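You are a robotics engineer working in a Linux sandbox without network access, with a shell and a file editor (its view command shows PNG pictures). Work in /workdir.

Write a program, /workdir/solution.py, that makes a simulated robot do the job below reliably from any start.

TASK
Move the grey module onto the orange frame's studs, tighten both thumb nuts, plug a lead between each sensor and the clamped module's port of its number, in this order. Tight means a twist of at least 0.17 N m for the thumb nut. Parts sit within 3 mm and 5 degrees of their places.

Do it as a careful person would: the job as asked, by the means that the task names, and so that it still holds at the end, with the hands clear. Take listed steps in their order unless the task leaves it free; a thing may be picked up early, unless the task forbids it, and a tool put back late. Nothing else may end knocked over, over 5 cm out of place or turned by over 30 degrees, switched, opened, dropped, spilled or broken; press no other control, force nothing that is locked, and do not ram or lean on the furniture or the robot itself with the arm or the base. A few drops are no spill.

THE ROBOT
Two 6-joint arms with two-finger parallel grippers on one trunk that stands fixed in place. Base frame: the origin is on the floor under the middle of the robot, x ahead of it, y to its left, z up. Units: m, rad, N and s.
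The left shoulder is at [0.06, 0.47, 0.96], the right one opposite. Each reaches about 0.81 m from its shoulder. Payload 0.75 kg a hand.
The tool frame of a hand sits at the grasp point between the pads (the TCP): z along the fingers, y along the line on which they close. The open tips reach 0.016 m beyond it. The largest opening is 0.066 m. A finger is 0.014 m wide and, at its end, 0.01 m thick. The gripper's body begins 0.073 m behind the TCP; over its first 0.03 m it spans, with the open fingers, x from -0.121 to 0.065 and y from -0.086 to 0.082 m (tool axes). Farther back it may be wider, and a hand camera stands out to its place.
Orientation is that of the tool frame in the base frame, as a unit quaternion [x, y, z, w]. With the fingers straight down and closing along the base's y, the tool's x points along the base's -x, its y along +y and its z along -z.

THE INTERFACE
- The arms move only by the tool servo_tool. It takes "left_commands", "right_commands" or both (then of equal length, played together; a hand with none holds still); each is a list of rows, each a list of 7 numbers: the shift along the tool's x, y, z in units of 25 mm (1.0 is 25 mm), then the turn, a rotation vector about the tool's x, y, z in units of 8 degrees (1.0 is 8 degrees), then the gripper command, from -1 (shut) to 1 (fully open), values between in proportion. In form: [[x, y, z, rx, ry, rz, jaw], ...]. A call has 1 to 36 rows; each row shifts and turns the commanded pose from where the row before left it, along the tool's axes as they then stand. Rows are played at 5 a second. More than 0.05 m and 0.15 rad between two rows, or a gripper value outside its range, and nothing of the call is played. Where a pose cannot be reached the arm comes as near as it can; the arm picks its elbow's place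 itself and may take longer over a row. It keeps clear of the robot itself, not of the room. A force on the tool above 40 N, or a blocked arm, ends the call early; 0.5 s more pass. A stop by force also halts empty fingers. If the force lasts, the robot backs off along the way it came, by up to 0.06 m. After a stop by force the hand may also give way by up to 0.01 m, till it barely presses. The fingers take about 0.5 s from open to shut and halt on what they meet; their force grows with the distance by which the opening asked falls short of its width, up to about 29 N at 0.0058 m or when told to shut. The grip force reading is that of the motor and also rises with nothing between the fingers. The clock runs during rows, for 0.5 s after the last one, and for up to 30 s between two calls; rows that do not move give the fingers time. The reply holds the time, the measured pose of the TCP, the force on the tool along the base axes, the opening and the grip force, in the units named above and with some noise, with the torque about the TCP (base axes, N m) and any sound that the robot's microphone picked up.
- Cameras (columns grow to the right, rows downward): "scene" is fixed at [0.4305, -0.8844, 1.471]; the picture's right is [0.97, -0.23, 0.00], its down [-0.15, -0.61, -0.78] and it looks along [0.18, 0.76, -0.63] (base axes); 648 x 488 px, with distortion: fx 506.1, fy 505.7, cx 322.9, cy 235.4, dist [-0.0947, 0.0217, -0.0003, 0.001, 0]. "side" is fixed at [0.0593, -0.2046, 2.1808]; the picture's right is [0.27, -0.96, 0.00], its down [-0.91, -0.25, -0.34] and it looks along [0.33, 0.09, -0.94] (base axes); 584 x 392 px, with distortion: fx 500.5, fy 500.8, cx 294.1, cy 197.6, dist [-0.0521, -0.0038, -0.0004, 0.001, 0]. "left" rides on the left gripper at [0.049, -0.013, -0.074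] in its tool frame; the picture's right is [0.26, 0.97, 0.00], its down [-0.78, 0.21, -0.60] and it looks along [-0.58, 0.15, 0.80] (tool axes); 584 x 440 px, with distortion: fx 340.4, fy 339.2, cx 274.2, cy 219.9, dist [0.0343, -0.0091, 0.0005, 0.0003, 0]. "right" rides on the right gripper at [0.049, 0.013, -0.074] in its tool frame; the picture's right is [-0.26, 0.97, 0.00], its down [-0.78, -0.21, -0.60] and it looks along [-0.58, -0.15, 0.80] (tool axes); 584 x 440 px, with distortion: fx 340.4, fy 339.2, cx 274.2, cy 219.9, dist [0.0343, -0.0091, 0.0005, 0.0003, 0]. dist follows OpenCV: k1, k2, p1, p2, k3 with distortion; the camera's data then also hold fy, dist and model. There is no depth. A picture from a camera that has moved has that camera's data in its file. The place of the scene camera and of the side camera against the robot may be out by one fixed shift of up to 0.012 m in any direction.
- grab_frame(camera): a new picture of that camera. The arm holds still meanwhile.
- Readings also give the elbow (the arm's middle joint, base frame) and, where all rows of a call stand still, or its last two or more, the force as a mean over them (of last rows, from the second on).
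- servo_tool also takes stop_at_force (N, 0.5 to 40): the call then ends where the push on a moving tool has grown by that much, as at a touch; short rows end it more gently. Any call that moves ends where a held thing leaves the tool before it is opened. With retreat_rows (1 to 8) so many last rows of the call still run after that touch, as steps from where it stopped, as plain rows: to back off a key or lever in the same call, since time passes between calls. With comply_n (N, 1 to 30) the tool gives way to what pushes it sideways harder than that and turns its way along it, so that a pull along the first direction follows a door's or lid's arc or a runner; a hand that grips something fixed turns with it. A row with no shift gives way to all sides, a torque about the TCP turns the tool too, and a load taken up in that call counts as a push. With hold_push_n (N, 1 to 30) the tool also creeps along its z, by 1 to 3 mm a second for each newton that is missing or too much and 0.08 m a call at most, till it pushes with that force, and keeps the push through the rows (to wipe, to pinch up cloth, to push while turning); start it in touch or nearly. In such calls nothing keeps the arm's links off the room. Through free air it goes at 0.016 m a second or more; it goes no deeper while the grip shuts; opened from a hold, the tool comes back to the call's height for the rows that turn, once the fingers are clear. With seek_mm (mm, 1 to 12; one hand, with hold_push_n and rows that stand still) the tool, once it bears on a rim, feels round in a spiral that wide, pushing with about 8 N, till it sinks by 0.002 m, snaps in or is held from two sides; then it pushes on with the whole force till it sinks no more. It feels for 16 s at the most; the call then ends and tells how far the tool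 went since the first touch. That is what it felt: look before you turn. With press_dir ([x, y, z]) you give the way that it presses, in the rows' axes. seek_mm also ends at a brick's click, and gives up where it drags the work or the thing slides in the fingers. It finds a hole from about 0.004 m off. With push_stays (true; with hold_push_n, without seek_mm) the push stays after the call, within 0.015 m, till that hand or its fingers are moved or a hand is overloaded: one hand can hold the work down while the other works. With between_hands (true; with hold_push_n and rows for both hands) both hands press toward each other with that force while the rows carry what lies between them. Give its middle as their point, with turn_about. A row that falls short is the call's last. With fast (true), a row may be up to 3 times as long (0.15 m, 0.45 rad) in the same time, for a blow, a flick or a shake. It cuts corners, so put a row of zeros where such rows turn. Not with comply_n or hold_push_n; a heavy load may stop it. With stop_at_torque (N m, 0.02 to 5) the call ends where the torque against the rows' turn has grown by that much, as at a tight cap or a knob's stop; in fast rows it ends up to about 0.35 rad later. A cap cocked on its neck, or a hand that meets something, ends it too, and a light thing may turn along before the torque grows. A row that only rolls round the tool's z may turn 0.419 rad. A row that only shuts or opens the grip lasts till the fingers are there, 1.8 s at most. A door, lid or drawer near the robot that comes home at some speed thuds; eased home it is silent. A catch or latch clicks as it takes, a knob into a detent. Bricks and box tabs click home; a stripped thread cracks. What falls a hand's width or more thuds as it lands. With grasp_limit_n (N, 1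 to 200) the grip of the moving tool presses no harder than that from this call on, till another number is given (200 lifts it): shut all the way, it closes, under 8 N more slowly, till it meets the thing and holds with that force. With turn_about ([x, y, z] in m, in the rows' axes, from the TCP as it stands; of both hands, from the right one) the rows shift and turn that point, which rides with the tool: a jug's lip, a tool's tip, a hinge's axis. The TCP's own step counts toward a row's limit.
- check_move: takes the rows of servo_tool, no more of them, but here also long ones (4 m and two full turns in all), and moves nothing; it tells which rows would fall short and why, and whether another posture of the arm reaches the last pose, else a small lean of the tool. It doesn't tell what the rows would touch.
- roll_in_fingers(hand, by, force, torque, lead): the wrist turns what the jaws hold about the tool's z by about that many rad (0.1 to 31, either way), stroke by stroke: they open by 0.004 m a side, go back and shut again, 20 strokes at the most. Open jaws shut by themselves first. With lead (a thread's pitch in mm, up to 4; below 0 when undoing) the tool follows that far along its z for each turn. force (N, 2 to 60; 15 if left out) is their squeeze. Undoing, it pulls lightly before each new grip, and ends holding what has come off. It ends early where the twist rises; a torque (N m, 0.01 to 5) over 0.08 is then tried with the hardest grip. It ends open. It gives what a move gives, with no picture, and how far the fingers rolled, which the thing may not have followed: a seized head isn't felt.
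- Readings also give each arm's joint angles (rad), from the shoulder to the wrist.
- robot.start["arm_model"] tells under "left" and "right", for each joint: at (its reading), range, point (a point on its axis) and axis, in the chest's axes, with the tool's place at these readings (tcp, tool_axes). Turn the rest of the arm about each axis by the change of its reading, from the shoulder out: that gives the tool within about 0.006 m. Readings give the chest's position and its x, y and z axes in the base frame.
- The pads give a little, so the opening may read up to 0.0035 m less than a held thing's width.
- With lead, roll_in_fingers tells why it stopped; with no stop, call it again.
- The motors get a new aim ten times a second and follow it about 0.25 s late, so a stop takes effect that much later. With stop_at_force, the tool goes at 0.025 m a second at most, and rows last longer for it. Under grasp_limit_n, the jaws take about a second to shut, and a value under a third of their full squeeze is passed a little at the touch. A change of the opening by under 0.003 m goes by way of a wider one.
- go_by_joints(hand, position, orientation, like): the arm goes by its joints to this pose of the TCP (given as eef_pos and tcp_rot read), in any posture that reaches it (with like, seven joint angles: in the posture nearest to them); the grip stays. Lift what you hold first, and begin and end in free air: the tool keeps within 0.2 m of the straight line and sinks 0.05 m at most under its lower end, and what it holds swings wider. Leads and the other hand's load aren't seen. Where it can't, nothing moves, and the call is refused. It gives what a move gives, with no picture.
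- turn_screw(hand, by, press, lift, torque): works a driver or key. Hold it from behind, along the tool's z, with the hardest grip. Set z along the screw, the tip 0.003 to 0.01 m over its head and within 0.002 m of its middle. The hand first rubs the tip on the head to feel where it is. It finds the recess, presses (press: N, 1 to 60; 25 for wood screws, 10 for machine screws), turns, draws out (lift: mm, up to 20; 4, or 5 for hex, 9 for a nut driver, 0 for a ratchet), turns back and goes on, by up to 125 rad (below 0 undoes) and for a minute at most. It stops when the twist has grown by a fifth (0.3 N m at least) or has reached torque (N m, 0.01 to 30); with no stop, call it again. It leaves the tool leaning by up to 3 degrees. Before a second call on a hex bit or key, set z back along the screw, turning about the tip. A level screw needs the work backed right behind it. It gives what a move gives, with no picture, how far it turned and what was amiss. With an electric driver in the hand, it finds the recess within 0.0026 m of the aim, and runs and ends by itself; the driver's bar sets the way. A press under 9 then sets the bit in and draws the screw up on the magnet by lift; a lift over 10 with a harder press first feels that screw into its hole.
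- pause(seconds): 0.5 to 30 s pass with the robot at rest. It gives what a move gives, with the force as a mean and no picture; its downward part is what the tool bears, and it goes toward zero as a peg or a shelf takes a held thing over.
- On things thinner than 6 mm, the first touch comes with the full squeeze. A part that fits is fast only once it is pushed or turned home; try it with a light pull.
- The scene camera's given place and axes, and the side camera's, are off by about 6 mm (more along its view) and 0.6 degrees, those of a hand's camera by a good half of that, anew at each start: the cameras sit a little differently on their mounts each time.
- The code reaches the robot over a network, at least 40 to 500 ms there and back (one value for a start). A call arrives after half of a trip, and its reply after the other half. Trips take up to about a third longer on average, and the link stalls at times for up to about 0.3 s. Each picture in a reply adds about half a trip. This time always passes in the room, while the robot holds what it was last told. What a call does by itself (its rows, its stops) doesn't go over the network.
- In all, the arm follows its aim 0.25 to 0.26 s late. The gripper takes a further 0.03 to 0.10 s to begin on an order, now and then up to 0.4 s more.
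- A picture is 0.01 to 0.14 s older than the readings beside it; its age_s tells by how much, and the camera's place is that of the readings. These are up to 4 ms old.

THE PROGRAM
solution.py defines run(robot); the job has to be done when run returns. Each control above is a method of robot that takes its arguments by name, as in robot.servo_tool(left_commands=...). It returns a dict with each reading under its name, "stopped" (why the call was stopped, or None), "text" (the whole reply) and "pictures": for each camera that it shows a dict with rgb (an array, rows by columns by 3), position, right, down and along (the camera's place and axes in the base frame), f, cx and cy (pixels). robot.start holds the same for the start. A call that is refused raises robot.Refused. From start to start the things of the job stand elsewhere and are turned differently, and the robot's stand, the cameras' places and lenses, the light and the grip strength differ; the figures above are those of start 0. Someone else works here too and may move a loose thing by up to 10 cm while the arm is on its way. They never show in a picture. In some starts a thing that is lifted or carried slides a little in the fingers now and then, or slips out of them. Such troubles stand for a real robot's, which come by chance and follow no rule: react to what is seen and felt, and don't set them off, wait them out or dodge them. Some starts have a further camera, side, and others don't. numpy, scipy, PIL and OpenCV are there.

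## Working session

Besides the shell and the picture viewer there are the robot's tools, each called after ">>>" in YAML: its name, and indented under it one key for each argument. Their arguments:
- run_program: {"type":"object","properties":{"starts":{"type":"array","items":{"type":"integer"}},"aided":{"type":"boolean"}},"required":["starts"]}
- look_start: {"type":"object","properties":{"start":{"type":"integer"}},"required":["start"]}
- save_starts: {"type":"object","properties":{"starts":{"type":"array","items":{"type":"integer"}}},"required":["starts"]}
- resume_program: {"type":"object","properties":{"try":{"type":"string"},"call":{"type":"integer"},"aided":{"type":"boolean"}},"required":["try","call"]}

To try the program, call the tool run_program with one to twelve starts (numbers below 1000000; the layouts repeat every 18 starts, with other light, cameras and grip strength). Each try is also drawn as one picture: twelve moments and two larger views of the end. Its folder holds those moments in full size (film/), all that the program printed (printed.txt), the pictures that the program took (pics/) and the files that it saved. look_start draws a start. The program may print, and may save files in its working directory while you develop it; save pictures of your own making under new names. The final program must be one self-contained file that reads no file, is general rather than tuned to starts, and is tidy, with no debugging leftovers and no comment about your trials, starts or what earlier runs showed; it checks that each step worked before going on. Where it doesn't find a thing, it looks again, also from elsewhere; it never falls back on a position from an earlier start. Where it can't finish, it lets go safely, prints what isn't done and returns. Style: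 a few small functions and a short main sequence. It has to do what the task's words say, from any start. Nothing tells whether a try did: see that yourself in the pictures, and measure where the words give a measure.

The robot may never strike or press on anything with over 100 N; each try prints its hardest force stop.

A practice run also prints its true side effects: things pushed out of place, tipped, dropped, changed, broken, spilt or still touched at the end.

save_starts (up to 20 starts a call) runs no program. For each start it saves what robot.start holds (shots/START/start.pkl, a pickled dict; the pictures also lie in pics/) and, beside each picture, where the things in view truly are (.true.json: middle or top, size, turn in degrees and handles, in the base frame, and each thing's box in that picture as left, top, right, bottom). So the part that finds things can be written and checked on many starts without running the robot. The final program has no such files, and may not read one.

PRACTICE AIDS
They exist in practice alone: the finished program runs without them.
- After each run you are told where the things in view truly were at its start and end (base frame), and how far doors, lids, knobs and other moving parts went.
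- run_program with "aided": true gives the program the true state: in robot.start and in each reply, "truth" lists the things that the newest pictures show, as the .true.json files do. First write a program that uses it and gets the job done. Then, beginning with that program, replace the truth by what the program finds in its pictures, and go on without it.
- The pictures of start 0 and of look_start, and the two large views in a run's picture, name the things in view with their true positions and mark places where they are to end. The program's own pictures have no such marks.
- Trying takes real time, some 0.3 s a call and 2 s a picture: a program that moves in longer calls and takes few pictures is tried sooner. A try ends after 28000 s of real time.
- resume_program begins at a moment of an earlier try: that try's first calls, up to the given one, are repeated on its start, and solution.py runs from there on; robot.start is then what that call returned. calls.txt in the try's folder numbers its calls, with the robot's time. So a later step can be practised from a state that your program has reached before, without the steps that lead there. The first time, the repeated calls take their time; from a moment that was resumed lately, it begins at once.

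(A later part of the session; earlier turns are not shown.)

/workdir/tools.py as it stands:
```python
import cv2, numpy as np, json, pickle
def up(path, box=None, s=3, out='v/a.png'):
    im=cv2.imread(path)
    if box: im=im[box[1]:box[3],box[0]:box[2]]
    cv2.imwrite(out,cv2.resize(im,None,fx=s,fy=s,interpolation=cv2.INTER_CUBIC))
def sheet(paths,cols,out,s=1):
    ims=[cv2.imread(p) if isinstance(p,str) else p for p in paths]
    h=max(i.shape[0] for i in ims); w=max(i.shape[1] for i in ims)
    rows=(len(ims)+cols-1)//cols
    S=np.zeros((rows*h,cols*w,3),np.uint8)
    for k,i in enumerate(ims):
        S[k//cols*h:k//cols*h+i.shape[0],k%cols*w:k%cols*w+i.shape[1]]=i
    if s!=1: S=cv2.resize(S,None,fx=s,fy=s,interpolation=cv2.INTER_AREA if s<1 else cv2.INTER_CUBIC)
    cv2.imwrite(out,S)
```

View /workdir/v/a.png

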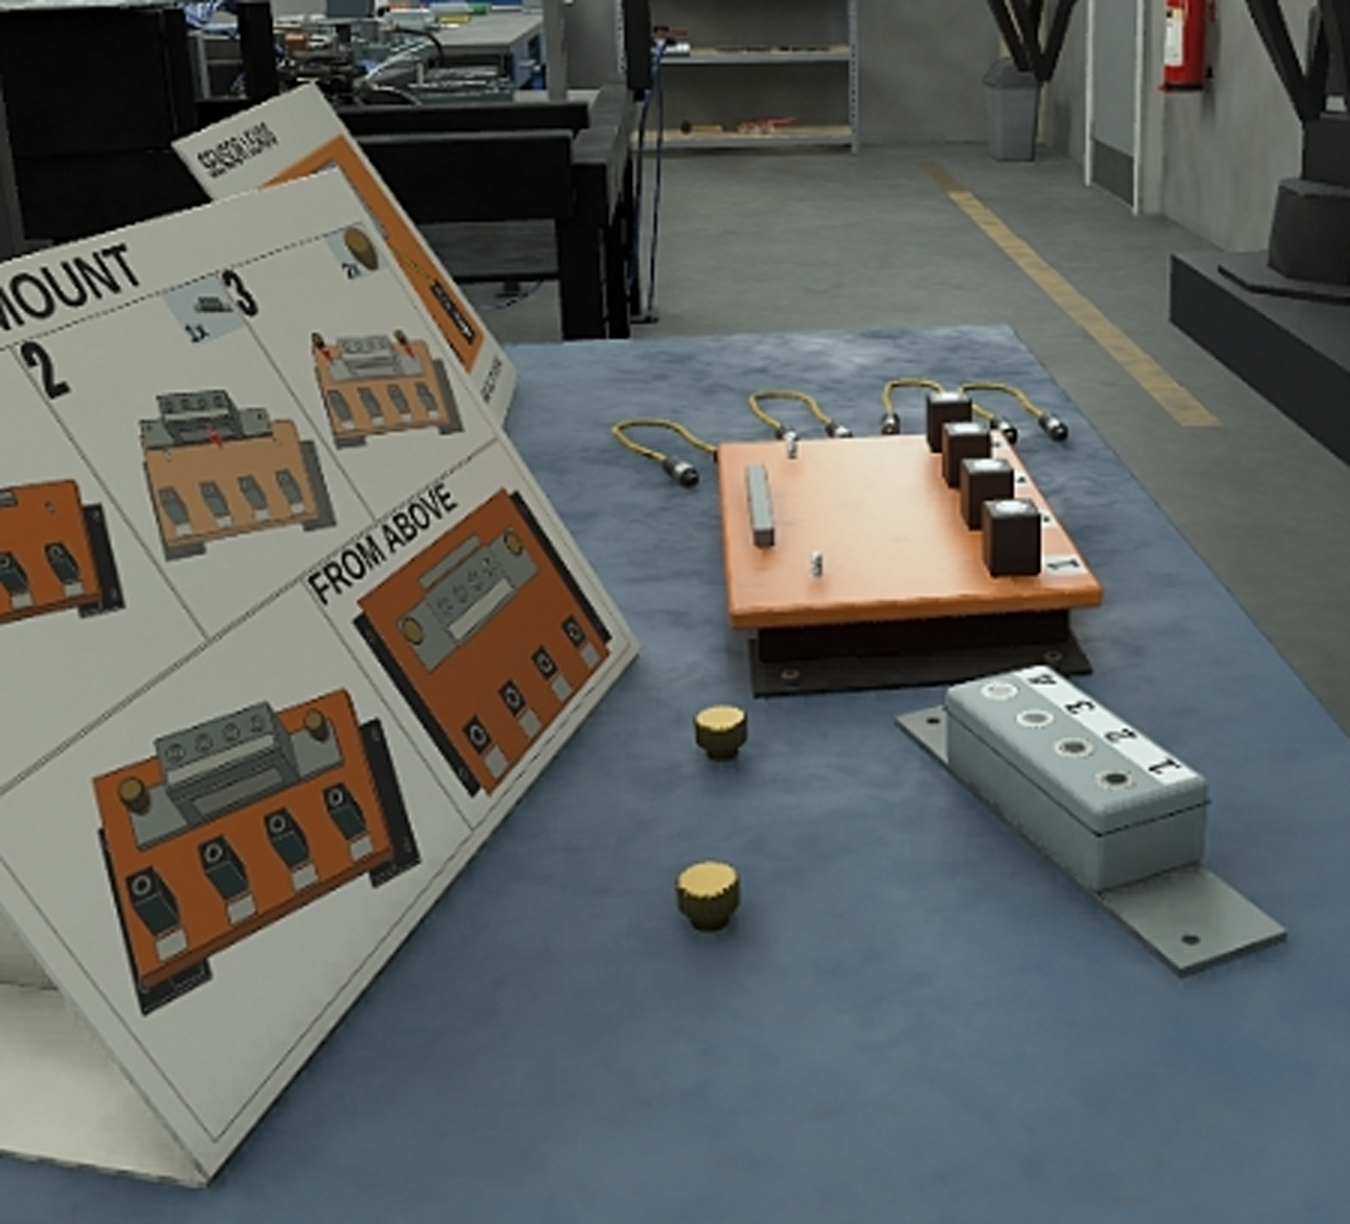

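View /workdir/runs/002_start13/pics/000_side.png

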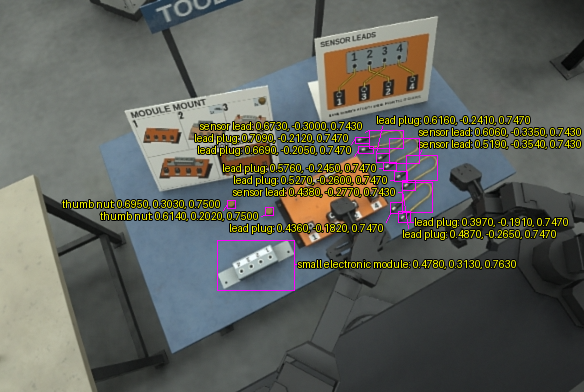

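```bash
cd /workdir; python3 -c "
from tools import *
sheet(['shots/%d/pics/000_side.png'%i for i in range(1,13)],4,'v/b.png',0.85)
"; ls -R runs | head -30; which gcc g++ cc; python3 -c "import torch" ; pip list 2>/dev/null
```

```text
runs:
002_start13

runs/002_start13:
pics

runs/002_start13/pics:
000_left.json
000_left.png
000_right.json
000_right.png
000_scene.json
000_scene.png
000_side.json
000_side.pngwhich: no gcc in (/usr/local/sbin:/usr/local/bin:/usr/sbin:/usr/bin:/sbin:/bin)
which: no g++ in (/usr/local/sbin:/usr/local/bin:/usr/sbin:/usr/bin:/sbin:/bin)
which: no cc in (/usr/local/sbin:/usr/local/bin:/usr/sbin:/usr/bin:/sbin:/bin)
Traceback (most recent call last):
  File "<string>", line 1, in <module>
    import torch
ModuleNotFoundError: No module named 'torch'
```

View /workdir/v/b.png

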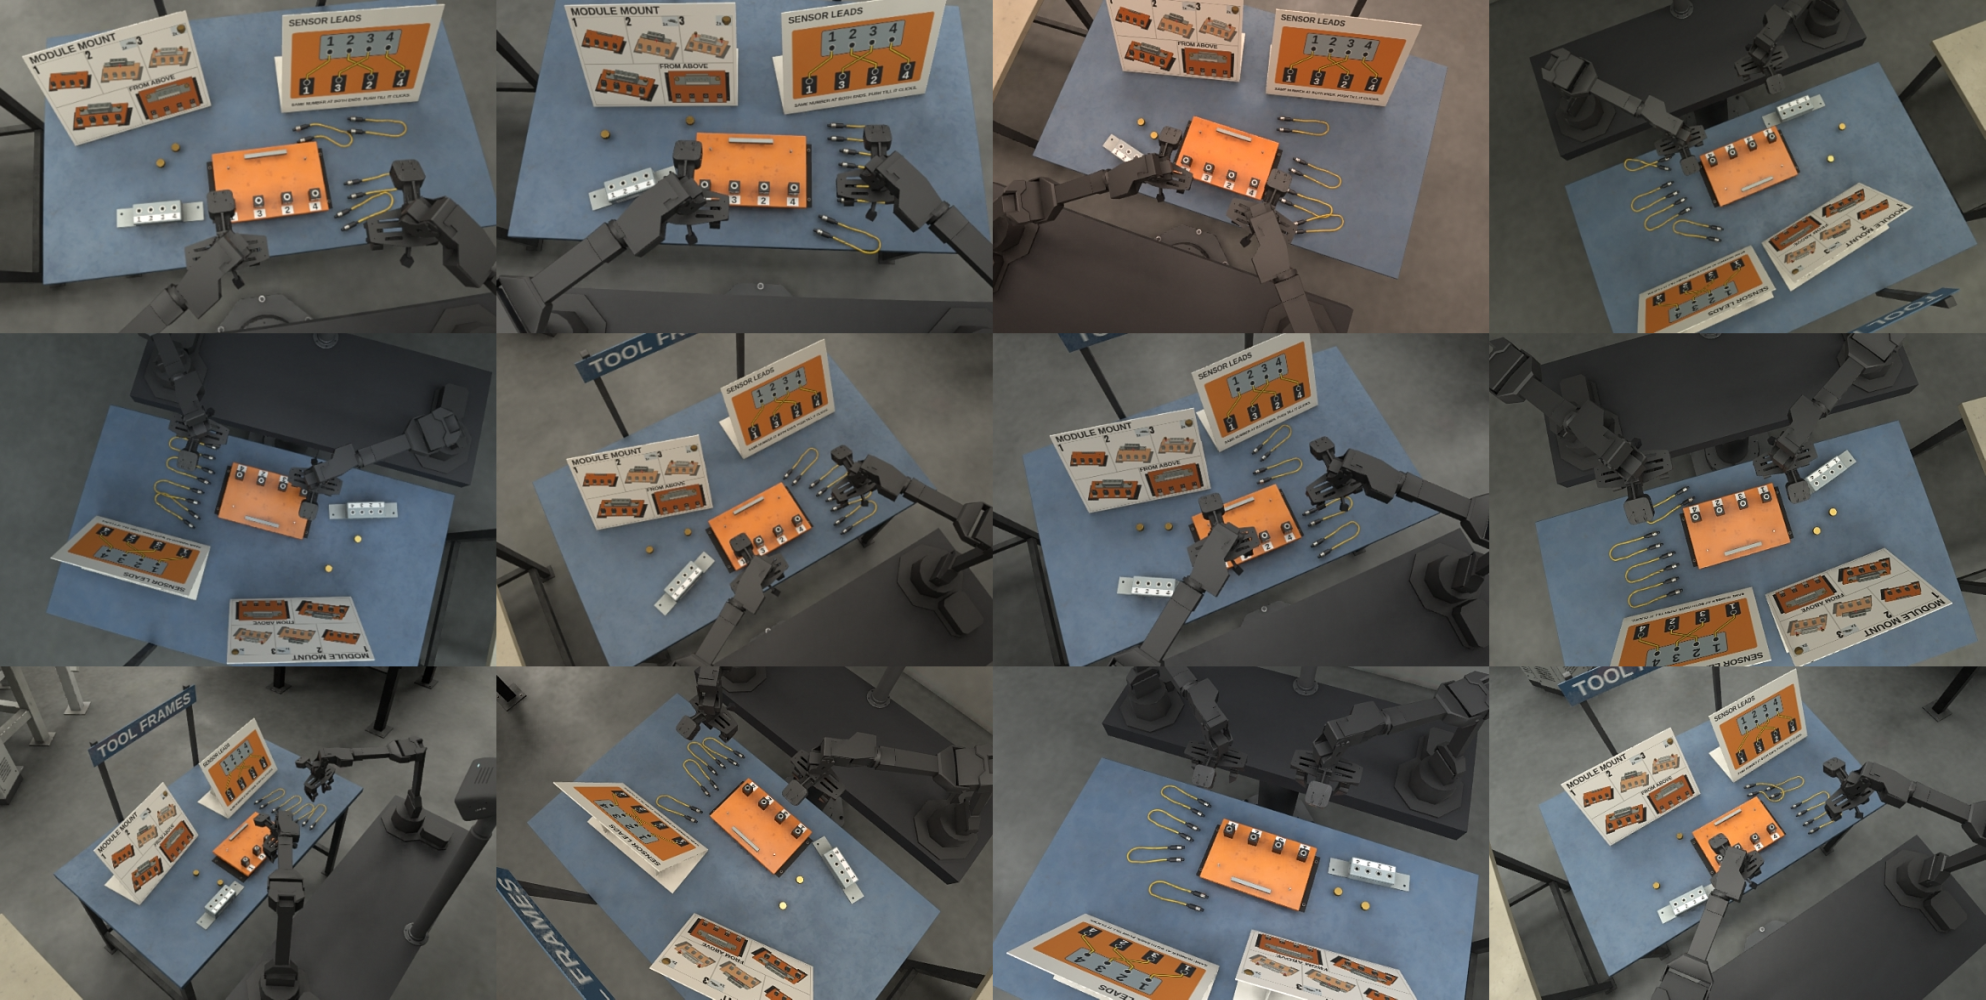

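```bash
cd /workdir; cat >> tools.py <<'E'
def load(s): return pickle.load(open('shots/%d/start.pkl'%s,'rb'))
def KD(p): return np.array([[p['f'],0,p['cx']],[0,p['fy'],p['cy']],[0,0,1.]]),np.array(p['dist'],float)
def Rc(p): return np.array([p['right'],p['down'],p['along']]).T
def proj(p,X):
    K,D=KD(p); Xc=(np.asarray(X,float).reshape(-1,3)-p['position'])@Rc(p)
    return cv2.projectPoints(Xc,np.zeros(3),np.zeros(3),K,D)[0].reshape(-1,2)
def topview(p,z,x0=0.15,x1=0.85,y0=-0.55,y1=0.55,res=0.001):
    xs=np.arange(x1,x0,-res); ys=np.arange(y1,y0,-res)
    X,Y=np.meshgrid(xs,ys,indexing='ij')
    uv=proj(p,np.stack([X,Y,np.full_like(X,z)],-1)).reshape(X.shape+(2,)).astype(np.float32)
    return cv2.remap(p['rgb'],uv[...,0],uv[...,1],cv2.INTER_LINEAR)
def truth(s):
    import glob
    T={}
    for f in glob.glob('shots/%d/pics/*.true.json'%s):
        for t in json.load(open(f))['things']: T[(t['name'],tuple(t['centre']))]=t
    return list(T.values())
E
python3 -c "
from tools import *
ims=[]
for s in range(18):
    d=load(s)
    a=topview(d['pictures']['side'],0.79,res=0.002); b=topview(d['pictures']['scene'],0.79,res=0.002)
    im=np.maximum(a,b//2+b//4)[...,::-1].copy()
    for sy in (0.47,-0.47):
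        cv2.circle(im,(int((0.55-sy)/0.002),int((0.85-0.06)/0.002)),int(0.6/0.002),(0,255,0),1)
    cv2.putText(im,str(s),(5,20),0,0.7,(0,255,255),2)
    ims.append(im)
sheet(ims,4,'v/b.png',0.85)
"
```

```text
(no output)
```

View /workdir/v/b.png

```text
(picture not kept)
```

```bash
cd /workdir; cat > solution.py <<'E'
import numpy as np, os, time
def run(robot):
    print(os.getcwd(), os.listdir('.'), __file__ if '__file__' in globals() else None)
    def show(tag,r,h='right'):
        print(tag,r['time'],r[h+'_eef_pos'],r[h+'_tcp_rot'],r[h+'_force'],r['stopped'],list(r.get('pictures',{})))
    show('start',robot.start)
    for i in range(2):
        t=time.time(); r=robot.servo_tool(right_commands=[[0,0,0,0,0,0,1]]); show('zero %.2f'%(time.time()-t),r)
    print(r['text']); print({k:type(v) for k,v in r.items()})
    t=time.time(); r=robot.servo_tool(right_commands=[[-1,0,0,0,0,0,1]]*4); show('x+100 %.2f'%(time.time()-t),r)
    r=robot.pause(seconds=1); show('pause',r)
    for i in range(2):
        r=robot.servo_tool(right_commands=[[0,0,0,0,0,0,1]]); show('zero',r)
    r=robot.servo_tool(right_commands=[[0,0,1,0,0,0,1]]*4); show('z-100',r)
    for i in range(8):
        r=robot.servo_tool(right_commands=[[0,0.04,0,0,0,0,1]]); show('y+1',r)
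    for i in range(8):
        r=robot.servo_tool(right_commands=[[0,-0.04,0,0,0,0,1]]); show('y-1',r)
    for i in range(10):
        r=robot.servo_tool(right_commands=[[0,0,-0.08,0,0,0,1]]); show('z+2',r)
    for i in range(8):
        r=robot.servo_tool(right_commands=[[-0.04,0,0,0,0,0,1]]); show('x+1',r)
    r=robot.check_move(right_commands=[[-12,0,0,0,0,0,1]]); print(r)
    t=time.time(); r=robot.grab_frame(camera='right'); print(time.time()-t, r['text'], r.keys())
    t=time.time(); r=robot.servo_tool(right_commands=[[0,0,0,0,0,0,1]]*36); show('36 %.2f'%(time.time()-t),r)
E
```

```text
(no output)
```

>>> run_program:
  starts: [0]
  aided: true

```text
start 0: the program ran to its end; ended at 60 s after 44 calls; force stops 0; side effects: none; picture: runs/003_start0/film.png
truly, at the start (base frame, m): small electronic module middle [0.513, 0.278, 0.763], turned -82.0 degrees; thumb nut middle [0.64, 0.387, 0.75], turned -145.0 degrees; thumb nut middle [0.655, 0.264, 0.75], turned -114.0 degrees; sensor lead middle [0.403, -0.426, 0.743]; lead plug middle [0.379, -0.334, 0.747], turned 178.0 degrees; lead plug middle [0.419, -0.333, 0.747], turned -179.0 degrees; sensor lead middle [0.482, -0.385, 0.743]; lead plug middle [0.478, -0.29, 0.747], turned 166.0 degrees; lead plug middle [0.517, -0.297, 0.747], turned 169.0 degrees; sensor lead middle [0.57, -0.436, 0.743]; lead plug middle [0.561, -0.341, 0.747], turned 169.0 degrees; lead plug middle [0.601, -0.346, 0.747], turned 172.0 degrees; sensor lead middle [0.672, -0.354, 0.743]; lead plug middle [0.663, -0.26, 0.747], turned 169.0 degrees; lead plug middle [0.703, -0.265, 0.747], turned 172.0 degrees
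truly, at the end (base frame, m): small electronic module middle [0.513, 0.278, 0.763], turned -82.0 degrees; thumb nut middle [0.64, 0.387, 0.75], turned -145.0 degrees; thumb nut middle [0.655, 0.264, 0.75], turned -114.0 degrees; sensor lead middle [0.403, -0.426, 0.743]; lead plug middle [0.379, -0.334, 0.747], turned 178.0 degrees; lead plug middle [0.419, -0.333, 0.747], turned -179.0 degrees; sensor lead middle [0.482, -0.385, 0.743]; lead plug middle [0.478, -0.29, 0.747], turned 166.0 degrees; lead plug middle [0.517, -0.297, 0.747], turned 169.0 degrees; sensor lead middle [0.57, -0.436, 0.743]; lead plug middle [0.561, -0.341, 0.747], turned 169.0 degrees; lead plug middle [0.601, -0.346, 0.747], turned 172.0 degrees; sensor lead middle [0.672, -0.354, 0.743]; lead plug middle [0.663, -0.26, 0.747], turned 169.0 degrees; lead plug middle [0.703, -0.265, 0.747], turned 172.0 degrees
[{'name': 'small electronic module', 'centre': [0.513, 0.278, 0.763], 'size': [0.244, 0.056, 0.046], 'yaw': -82.0, 'tilt': 0, 'foot_top_z': [0.74, 0.786]}, {'name': 'thumb nut', 'centre': [0.64, 0.387, 0.75], 'size': [0.024, 0.024, 0.02], 'yaw': -145.0, 'tilt': 0, 'foot_top_z': [0.74, 0.76]}, {'name': 'thumb nut', 'centre': [0.655, 0.264, 0.75], 'size': [0.024, 0.024, 0.02], 'yaw': -114.0, 'tilt': 0, 'foot_top_z': [0.74, 0.76]}, {'name': 'sensor lead', 'centre': [0.403, -0.426, 0.743], 'corners': [[0.421, -0.478, 0.742], [0.42, -0.359, 0.747], [0.38, -0.36, 0.747], [0.391, -0.476, 0.742]], 'top_z': 0.748}, {'name': 'lead plug', 'centre': [0.379, -0.334, 0.747], 'size': [0.015, 0.015, 0.054], 'yaw': 178.0, 'tilt': 90, 'foot_top_z': [0.74, 0.755]}, {'name': 'lead plug', 'centre': [0.419, -0.333, 0.747], 'size': [0.015, 0.015, 0.054], 'yaw': -179.0, 'tilt': 90, 'foot_top_z': [0.74, 0.755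]}, {'name': 'sensor lead', 'centre': [0.482, -0.385, 0.743], 'corners': [[0.513, -0.323, 0.747], [0.473, -0.316, 0.747], [0.46, -0.432, 0.742], [0.489, -0.44, 0.742]], 'top_z': 0.748}, {'name': 'lead plug', 'centre': [0.478, -0.29, 0.747], 'size': [0.015, 0.015, 0.054], 'yaw': 166.0, 'tilt': 90, 'foot_top_z': [0.74, 0.755]}, {'name': 'lead plug', 'centre': [0.517, -0.297, 0.747], 'size': [0.015, 0.015, 0.054], 'yaw': 169.0, 'tilt': 90, 'foot_top_z': [0.74, 0.755]}, {'name': 'sensor lead', 'centre': [0.57, -0.436, 0.743], 'corners': [[0.598, -0.372, 0.747], [0.558, -0.367, 0.747], [0.55, -0.483, 0.742], [0.58, -0.49, 0.742]], 'top_z': 0.748}, {'name': 'lead plug', 'centre': [0.561, -0.341, 0.747], 'size': [0.015, 0.015, 0.054], 'yaw': 169.0, 'tilt': 90, 'foot_top_z': [0.74, 0.755]}, {'name': 'lead plug', 'centre': [0.601, -0.346, 0.747], 'size': [0.015, 0.015, 0.054], 'yaw': 172.0, 'tilt': 90, 'foot_top_z': [0.74, 0.755]}, {'name': 'sensor lead', 'centre': [0.672, -0.354, 0.743], 'corners': [[0.699, -0.29, 0.747], [0.66, -0.286, 0.747], [0.652, -0.402, 0.742], [0.682, -0.409, 0.742]], 'top_z': 0.748}, {'name': 'lead plug', 'centre': [0.663, -0.26, 0.747], 'size': [0.015, 0.015, 0.054], 'yaw': 169.0, 'tilt': 90, 'foot_top_z': [0.74, 0.755]}, {'name': 'lead plug', 'centre': [0.703, -0.265, 0.747], 'size': [0.015, 0.015, 0.054], 'yaw': 172.0, 'tilt': 90, 'foot_top_z': [0.74, 0.755]}], 'pictures': {}}
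1.7008609771728516 taken dict_keys(['stopped', 'text', 'taken', 'truth', 'pictures'])
36 6.99 59.4 [0.3978, -0.1985, 1.0156] [-0.002, 1.0, -0.005, -0.007] [-4.0, -3.5, -0.9] None []
```

```bash
cd /workdir; cut -c1-420 runs/003_start0/printed.txt; ls runs/003_start0 runs/003_start0/*; head -5 runs/003_start0/calls.txt | cut -c1-200
```

```text
/workdir/runs/003_start0 ['.link', 'solution.py', 'printed.txt', 'pics'] solution.py
start 0.0 [0.2928, -0.1988, 1.0965] [-0.002, 1.0, -0.006, -0.005] [-0.5, 0.3, 0.5] None ['scene', 'right', 'left', 'side']
zero 1.27 1.0 [0.2929, -0.1988, 1.0965] [-0.002, 1.0, -0.006, -0.005] [-0.4, -0.8, -1.4] None []
zero 1.21 2.1 [0.2929, -0.1988, 1.0965] [-0.002, 1.0, -0.006, -0.005] [-0.7, -0.1, -1.1] None []
time: 2.1
left_eef_pos: [0.3421, 0.0873, 1.0139]
left_tcp_rot: [0.002, 1.0, 0.009, -0.006]
left_force: [-1.3, 0.7, 0.5]
left_mean force: [-1.12, 1.91, -0.56]
left_wrist_torque: [0.06, -0.02, 0.0]
left_gripper_width: 0.0663
left_gripper_force: 0.0
left_joint angles: [0.935, 0.433, 0.0, 1.115, 0.0, 1.614, 0.93]
left_elbow: [0.1654, 0.3236, 1.2079]
right_eef_pos: [0.2929, -0.1988, 1.0965]
right_tcp_rot: [-0.002, 1.0, -0.006, -0.005]
right_force: [-0.7, -0.1, -1.1]
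right_mean force: [-0.6, -0.45, -0.52]
right_wrist_torque: [0.03, -0.02, -0.01]
right_gripper_width: 0.0662
right_gripper_force: 0.1
right_joint angles: [0.862, 0.012, 0.0, 1.436, 0.0, 1.71, 0.857]
right_elbow: [0.1019, -0.4179, 1.259]
right joints allow a turn about the tool's z of: [2.094, -3.84]
chest position: [0.0, -0.0001, 0.96]
chest axes: [[1.0, 0.0, 0.0], [0.0, 1.0, 0.0], [0.0, 0.0, 1.0]]
{'stopped': <class 'NoneType'>, 'text': <class 'str'>, 'time': <class 'float'>, 'left_eef_pos': <class 'list'>, 'left_tcp_rot': <class 'list'>, 'left_force': <class 'list'>, 'left_mean force': <class 'list'>, 'left_wrist_torque': <class 'list'>, 'left_gripper_width': <class 'float'>, 'left_gripper_force': <class 'float'>, 'left_joint angles': <class 'list'>, 'left_elbow': <class 'list'>, 'right_eef_pos': <class 'list
x+100 2.02 4.0 [0.3888, -0.1954, 1.0957] [-0.001, 1.0, -0.006, -0.007] [-7.6, -5.8, -5.2] None []
pause 6.0 [0.3894, -0.195, 1.0962] [-0.001, 1.0, -0.006, -0.007] [-7.8, -5.6, -5.2] None []
zero 7.2 [0.3895, -0.195, 1.0963] [-0.001, 1.0, -0.006, -0.006] [-6.2, -5.3, -4.6] None []
zero 8.4 [0.3896, -0.195, 1.0963] [-0.001, 1.0, -0.006, -0.006] [-6.4, -3.8, -4.0] None []
z-100 10.1 [0.3917, -0.1965, 0.9942] [-0.002, 1.0, -0.008, -0.009] [5.7, 4.5, 0.8] None []
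y+1 11.3 [0.3916, -0.1967, 0.9933] [-0.002, 1.0, -0.008, -0.009] [5.3, 5.4, 0.9] None []
y+1 12.5 [0.3916, -0.1968, 0.9933] [-0.002, 1.0, -0.008, -0.009] [1.6, 1.0, -1.5] None []
y+1 13.6 [0.3915, -0.1968, 0.9933] [-0.002, 1.0, -0.008, -0.009] [-1.8, -1.5, -1.9] None []
y+1 14.8 [0.3916, -0.1967, 0.9934] [-0.002, 1.0, -0.008, -0.009] [-2.7, -2.1, -1.6] None []
y+1 16.0 [0.3918, -0.1965, 0.9938] [-0.002, 1.0, -0.008, -0.009] [-4.9, -4.6, -2.5] None []
y+1 17.1 [0.3919, -0.196, 0.9948] [-0.001, 1.0, -0.007, -0.008] [-3.5, -5.0, -1.1] None []
y+1 18.3 [0.3927, -0.1953, 0.995] [-0.001, 1.0, -0.006, -0.007] [-6.1, -6.0, -2.1] None []
y+1 19.5 [0.3919, -0.1938, 0.9951] [-0.001, 1.0, -0.006, -0.007] [-6.0, -5.0, -2.4] None []
y-1 20.7 [0.3915, -0.1941, 0.9952] [-0.002, 1.0, -0.007, -0.008] [-5.5, -4.7, -2.2] None []
y-1 21.8 [0.3916, -0.194, 0.9953] [-0.002, 1.0, -0.007, -0.008] [-2.7, -3.3, -2.3] None []
y-1 22.9 [0.3916, -0.194, 0.9954] [-0.002, 1.0, -0.007, -0.008] [-1.2, -0.5, -0.8] None []
y-1 24.1 [0.392, -0.1936, 0.9954] [-0.002, 1.0, -0.006, -0.007] [3.1, 2.3, 2.0] None []
y-1 25.2 [0.3915, -0.1942, 0.994] [-0.002, 1.0, -0.007, -0.008] [5.7, 3.9, 2.4] None []
y-1 26.4 [0.3915, -0.1943, 0.9937] [-0.002, 1.0, -0.007, -0.008] [4.0, 4.4, 2.9] None []
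y-1 27.6 [0.3915, -0.1953, 0.9925] [-0.002, 1.0, -0.007, -0.009] [5.6, 4.4, 2.5] None []
y-1 28.8 [0.3915, -0.1961, 0.9919] [-0.002, 1.0, -0.008, -0.009] [5.8, 6.0, 1.4] None []
z+2 30.0 [0.3916, -0.1969, 0.992] [-0.002, 1.0, -0.009, -0.01] [5.3, 4.9, -0.1] None []
z+2 31.1 [0.3905, -0.1982, 0.9922] [-0.002, 1.0, -0.01, -0.013] [2.4, 3.0, -2.4] None []
z+2 32.3 [0.3901, -0.1983, 0.9939] [-0.002, 1.0, -0.011, -0.014] [-2.0, -0.6, -3.8] None []
z+2 33.5 [0.3904, -0.1982, 0.9963] [-0.002, 1.0, -0.011, -0.013] [-0.9, -0.4, -3.8] None []
z+2 34.6 [0.3905, -0.1984, 0.9977] [-0.002, 1.0, -0.011, -0.014] [-1.0, -0.7, -3.4] None []
z+2 35.9 [0.3903, -0.1987, 0.9998] [-0.002, 1.0, -0.012, -0.015] [-1.0, 0.8, -4.5] None []
z+2 37.0 [0.3903, -0.1987, 1.0013] [-0.002, 1.0, -0.012, -0.015] [-0.5, 1.4, -4.0] None []
z+2 38.2 [0.391, -0.198, 1.0041] [-0.002, 1.0, -0.011, -0.014] [-0.7, -0.5, -3.5] None []
z+2 39.4 [0.3905, -0.1986, 1.0055] [-0.001, 1.0, -0.012, -0.015] [-0.4, 0.3, -4.6] None []
z+2 40.5 [0.3909, -0.1983, 1.0075] [-0.001, 1.0, -0.012, -0.014] [-1.4, 0.5, -4.0] None []
x+1 41.7 [0.391, -0.1983, 1.0078] [-0.001, 1.0, -0.011, -0.014] [-0.8, 0.3, -3.8] None []
x+1 42.9 [0.3916, -0.1983, 1.009] [-0.002, 1.0, -0.011, -0.013] [-2.3, -0.4, -2.9] None []
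x+1 44.0 [0.3919, -0.1984, 1.0095] [-0.002, 1.0, -0.011, -0.012] [-3.2, -1.6, -3.5] None []
x+1 45.3 [0.3934, -0.1987, 1.0108] [-0.002, 1.0, -0.009, -0.011] [-4.6, -2.7, -2.8] None []
x+1 46.4 [0.3944, -0.1982, 1.0134] [-0.002, 1.0, -0.007, -0.009] [-5.2, -4.5, -3.4] None []
x+1 47.6 [0.3958, -0.1987, 1.015] [-0.002, 1.0, -0.006, -0.008] [-7.1, -4.5, -2.7] None []
x+1 48.8 [0.3961, -0.1989, 1.0151] [-0.002, 1.0, -0.006, -0.008] [-6.3, -4.4, -3.0] None []
x+1 50.1 [0.3967, -0.1982, 1.0153] [-0.002, 1.0, -0.006, -0.007] [-7.8, -5.5, -3.1] None []
{'stopped': None, 'text': 'right hand would fall short: row 1 (row 1: the arm is stretched; short by 0.167 m and 0.0 rad; no clear posture reaches the last pose from here)', 'right hand would fall short': 'row 1 (row 1: the arm is stretched; short by 0.167 m and 0.0 rad; no clear posture reaches the last pose from here)', 'truth': [{'name': 'small electronic module', 'centre': [0.513, 0.278, 0.763], 'size': [0.244, 0
1.7008609771728516 taken dict_keys(['stopped', 'text', 'taken', 'truth', 'pictures'])
36 6.99 59.4 [0.3978, -0.1985, 1.0156] [-0.002, 1.0, -0.005, -0.007] [-4.0, -3.5, -0.9] None []
runs/003_start0/calls.txt
runs/003_start0/film.png
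runs/003_start0/printed.txt
runs/003_start0/solution.py

runs/003_start0:
calls.txt
film
film.png
pics
printed.txt
solution.py

runs/003_start0/film:
00_0s.png
01_6s.png
02_12s.png
03_17s.png
04_23s.png
05_29s.png
06_29s.png
07_35s.png
08_41s.png
09_47s.png
10_60s.png
11_60s.png

runs/003_start0/pics:
000_left.json
000_left.png
000_right.json
000_right.png
000_scene.json
000_scene.png
000_side.json
000_side.png
051_right.json
051_right.png
1 1.0 s servo_tool
2 2.1 s servo_tool
3 4.0 s servo_tool
4 6.0 s pause
5 7.2 s servo_tool
```

```bash
cd /workdir
cat > kin.py <<'E'
import numpy as np
from scipy.spatial.transform import Rotation as Rot
def rot(v): return Rot.from_rotvec(v).as_matrix()
def rotvec(R): return Rot.from_matrix(R).as_rotvec()
def rx(a): c,s=np.cos(a),np.sin(a); return np.array([[1,0,0],[0,c,-s],[0,s,c]])
def ry(a): c,s=np.cos(a),np.sin(a); return np.array([[c,0,s],[0,1,0],[-s,0,c]])
def rz(a): c,s=np.cos(a),np.sin(a); return np.array([[c,-s,0],[s,c,0],[0,0,1]])
def pose(R=np.eye(3),p=(0,0,0)):
    T=np.eye(4); T[:3,:3]=R; T[:3,3]=p; return T
inv=np.linalg.inv
def unit(v): v=np.asarray(v,float); return v/np.linalg.norm(v)
def wrap(a): return (a+np.pi)%(2*np.pi)-np.pi
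UP,FORE,HAND,BEND=np.hypot(.3,.06),.3,.1997,np.arctan2(.06,.3)
SH={'left':np.array([.06,.47,.96]),'right':np.array([.06,-.47,.96])}
SG={'left':np.array([-1,1,1,-1,1,-1.]),'right':np.ones(6)}
LO=np.array([-3.05,-1.81,.035,-3.05,-1.83,-3.05]); HI=np.array([3.05,1.22,3.1,3.05,2.19,3.05])
def fk(h,q):
    R=rz(q[0]); e=SH[h]+R@ry(q[1]+BEND)[:,2]*UP
    R=R@ry(q[1]+q[2]); w=e+R[:,2]*FORE
    R=R@rz(q[3])@ry(q[4])@rz(q[5])
    return pose(R,w+R[:,2]*HAND)
def ik(h,T,near=None):
    w=T[:3,3]-T[:3,2]*HAND-SH[h]; d=np.linalg.norm(w)
    c=(d*d-UP*UP-FORE*FORE)/(2*UP*FORE)
    if abs(c)>1: return None
    b=np.arccos(c); q0=np.arctan2(w[1],w[0])
    a=np.arctan2(np.hypot(w[0],w[1]),w[2])-np.arctan2(FORE*np.sin(b),UP+FORE*np.cos(b))
    M=(rz(q0)@ry(a+b)).T@T[:3,:3]
    q4=np.arccos(np.clip(M[2,2],-1,1)); q3=np.arctan2(M[1,2],M[0,2]); q5=np.arctan2(M[2,1],-M[2,0])
    A=np.array([q0,a-BEND,b+BEND,q3,q4,q5]); B=A.copy(); B[3:]=wrap(q3+np.pi),-q4,wrap(q5+np.pi)
    near=np.zeros(6) if near is None else near
    return min((A,B),key=lambda q:abs(q[3]-near[3]))
def joints(h,r): return np.delete(r[h+'_joint angles'],2)*SG[h]
def tcp(h,r): return pose(Rot.from_quat(r[h+'_tcp_rot']).as_matrix(),r[h+'_eef_pos'])
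def tool(az,tilt,roll=0.):
    """fingers lean by tilt from straight down toward azimuth az"""
    return rz(az)@ry(np.pi-tilt)@rz(roll)
def row(A,B,jaw):
    D=inv(A)@B
    return [*(D[:3,3]/.025),*(rotvec(D[:3,:3])/np.radians(8)),jaw]
def line(A,B,step=.035,turn=.11):
    v=rotvec(A[:3,:3].T@B[:3,:3]); d=B[:3,3]-A[:3,3]
    n=max(1,int(np.ceil(max(np.linalg.norm(d)/step,np.linalg.norm(v)/turn))))
    return [pose(A[:3,:3]@rot(v*k/n),A[:3,3]+d*k/n) for k in range(1,n+1)]
E
cat > dev.py <<'E'
import numpy as np, pickle
from kin import *
LOG=[]
class Arm:
    def __init__(s,robot,h):
        s.r,s.h=robot,h; s.last=robot.start; s.jaw=1.
        s.cmd=tcp(h,robot.start); s.cmd[2,3]+=.006
        s.cmd[:3,:3]=s.cmd[:3,:3]
    def play(s,Ts,**kw):
        for i in range(0,len(Ts),36):
            rows=[]
            for T in Ts[i:i+36]: rows.append([float(x) for x in row(s.cmd,T,s.jaw)]); s.cmd=T
            s.last=s.r.servo_tool(**{s.h+'_commands':rows},**kw)
            LOG.append(dict(kind='move',h=s.h,cmd=s.cmd.copy(),jaw=s.jaw,r={k:v for k,v in s.last.items() if k not in('pictures','truth')}))
            if s.last['stopped']:
                print('stopped',s.last['stopped']); s.cmd=tcp(s.h,s.last); s.cmd[2,3]+=.006; break
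        return s.last
    def go(s,T,**kw): return s.play(line(s.cmd,T)+[T],**kw)
    def goj(s,T):
        q0=ik(s.h,s.cmd,joints(s.h,s.last)); q1=ik(s.h,T,q0)
        assert q1 is not None and (q1>LO).all() and (q1<HI).all(),q1
        n=1
        while True:
            Ts=[fk(s.h,q0+(q1-q0)*k/n) for k in range(n+1)]
            if all(len(line(a,b,.04,.13))==1 for a,b in zip(Ts,Ts[1:])): break
            n+=1
        return s.play(Ts[1:]+[T])
    def grip(s,jaw,**kw): s.jaw=jaw; return s.play([s.cmd],**kw)
    def shot(s,cam=None,tag=''):
        cam=cam or s.h; r=s.r.grab_frame(camera=cam)
        LOG.append(dict(kind='pic',h=s.h,cam=cam,tag=tag,cmd=s.cmd.copy(),jaw=s.jaw,pic=r['pictures'][cam],truth=r.get('truth'),r={k:v for k,v in s.last.items() if k not in('pictures','truth')}))
        return r
def save(): pickle.dump(LOG,open('log.pkl','wb'))
def view(h,target,dist,az,tilt,roll=0.):
    """pose whose camera looks at target from dist"""
    R=tool(az,tilt,roll); sg=1 if h=='right' else -1
    c=np.array([.049,.013*sg,-.074]); a=unit([-.72,-.05*sg,.95]) 
    a=unit([-.42,-.11*sg,.9])
    return pose(R,np.asarray(target)-R@(c+a*dist))
E
python3 -c "
from kin import *; from tools import *
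for s in (0,5):
  d=load(s)
  for h in ('left','right'):
    q=joints(h,d); T=fk(h,q); M=tcp(h,d); print(np.round((T-M)[:3,3]*1000,2),np.round(rotvec(T[:3,:3].T@M[:3,:3]),4), np.round(ik(h,M)-q,4))
    p=d['pictures'][h]; print(np.round(inv(M)@pose(Rc(p),p['position']),4))
"
cat > solution.py <<'E'
import sys; sys.path.insert(0,'/workdir')
from dev import *
D=np.radians
def run(robot):
    L,R=Arm(robot,'left'),Arm(robot,'right')
    tr=robot.start['truth']
    mod=[t for t in tr if 'module' in t['name']][0]['centre']
    nut=sorted(t['centre'] for t in tr if 'nut' in t['name'])[0]
    plug=sorted(t['centre'] for t in tr if 'plug' in t['name'])[3]
    F=np.array([0.435,0.0,.79])
    try:
        R.goj(pose(tool(0,0),[.3,-.35,1.05]))
        for tg,d,az,ti,ro in [(F,.33,-.9,0,-.9),(F,.3,-.9,0,0),(F,.3,-.9,0,1.3),(F,.3,-.9,0.3,2.6),(F,.3,-.9,0.,-2.4),
                (F+[.05,.1,0],.2,-.8,0,-.8),(F+[.05,.1,0],.2,-.8,0.3,.5),(F+[-.05,.08,0.03],.18,-.8,0,-.8),(F+[-.05,.08,0.03],.18,-.8,0,1.8),
                (mod,.25,0,0,0),(mod,.22,0,-.3,0),(mod,.22,-1.2,0,0),(mod,.22,-.6,0.4,-2.6),(mod,.22,-.6,0.1,2.0),(nut,.16,0,0,0),(nut,.15,0,.5,0)]:
            T=view('left',tg,d,az,ti,ro)
            try: L.goj(T)
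            except AssertionError as e: print('skip',tg,d,az,ti,ro); continue
            L.shot()
        L.goj(pose(tool(0,0),[.35,.35,1.0]))
        for j in (1,.5,0,-.5,-1):
            L.grip(j); L.shot(tag='jaw')
        L.shot('scene'); L.shot('side')
        for tg,d,az,ti,ro in [(F,.33,.9,0,.9),(F,.3,.9,0,0),(F,.3,.9,0,-1.3),(F,.3,.9,0.3,-2.6),(F,.3,.9,0.,2.4),
                (F+[.05,-.1,0],.2,.8,0,.8),(F+[.05,-.1,0],.2,.8,0.3,-.5),(F+[-.05,-.08,0.03],.18,.8,0,.8),(F+[-.05,-.08,0.03],.18,.8,0,-1.8),
                (plug,.16,0,0,0),(plug,.14,0,-.3,0),(plug,.15,1.5,0,0),(plug,.15,-1.5,0,0)]:
            T=view('right',tg,d,az,ti,ro)
            try: R.goj(T)
            except AssertionError as e: print('skip',tg,d,az,ti,ro); continue
            R.shot()
        R.goj(pose(tool(0,0),[.35,-.35,1.0]))
        for j in (1,.5,0,-.5,-1):
            R.grip(j); R.shot(tag='jaw')
    finally: save()
E
```

```text
[ 0.44 -0.13 -0.17] [-0.002  -0.0014  0.001 ] [-0.0015 -0.0008  0.0008  0.0023  0.0009 -0.0005]
[[ 2.579e-01 -7.751e-01 -5.769e-01  4.840e-02]
 [ 9.661e-01  2.071e-01  1.538e-01 -1.310e-02]
 [ 2.000e-04 -5.970e-01  8.022e-01 -7.380e-02]
 [ 0.000e+00  0.000e+00  0.000e+00  1.000e+00]]
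[ 0.27  0.62 -0.17] [-0.0004 -0.0007  0.001 ] [-0.0004 -0.0027  0.0027 -0.0003 -0.0008  0.0006]
[[-2.562e-01 -7.757e-01 -5.768e-01  4.830e-02]
 [ 9.666e-01 -2.059e-01 -1.523e-01  1.350e-02]
 [-5.000e-04 -5.966e-01  8.024e-01 -7.450e-02]
 [ 0.000e+00  0.000e+00  0.000e+00  1.000e+00]]
[ 0.78 -0.18 -0.3 ] [ 0.0003  0.001  -0.001 ] [-0.0007 -0.0023  0.0028 -0.001  -0.0002 -0.0016]
[[ 2.566e-01 -7.756e-01 -5.768e-01  4.850e-02]
 [ 9.666e-01  2.062e-01  1.530e-01 -1.320e-02]
 [ 2.000e-04 -5.967e-01  8.025e-01 -7.340e-02]
 [ 0.000e+00  0.000e+00  0.000e+00  1.000e+00]]
[0.11 0.16 0.03] [ 0.0007 -0.0026  0.002 ] [ 0.0011 -0.0017  0.002  -0.0022 -0.0019  0.0028]
[[-2.540e-01 -7.772e-01 -5.758e-01  4.890e-02]
 [ 9.672e-01 -2.039e-01 -1.513e-01  1.200e-02]
 [ 2.000e-04 -5.953e-01  8.035e-01 -7.480e-02]
 [ 0.000e+00  0.000e+00  0.000e+00  1.000e+00]]
```

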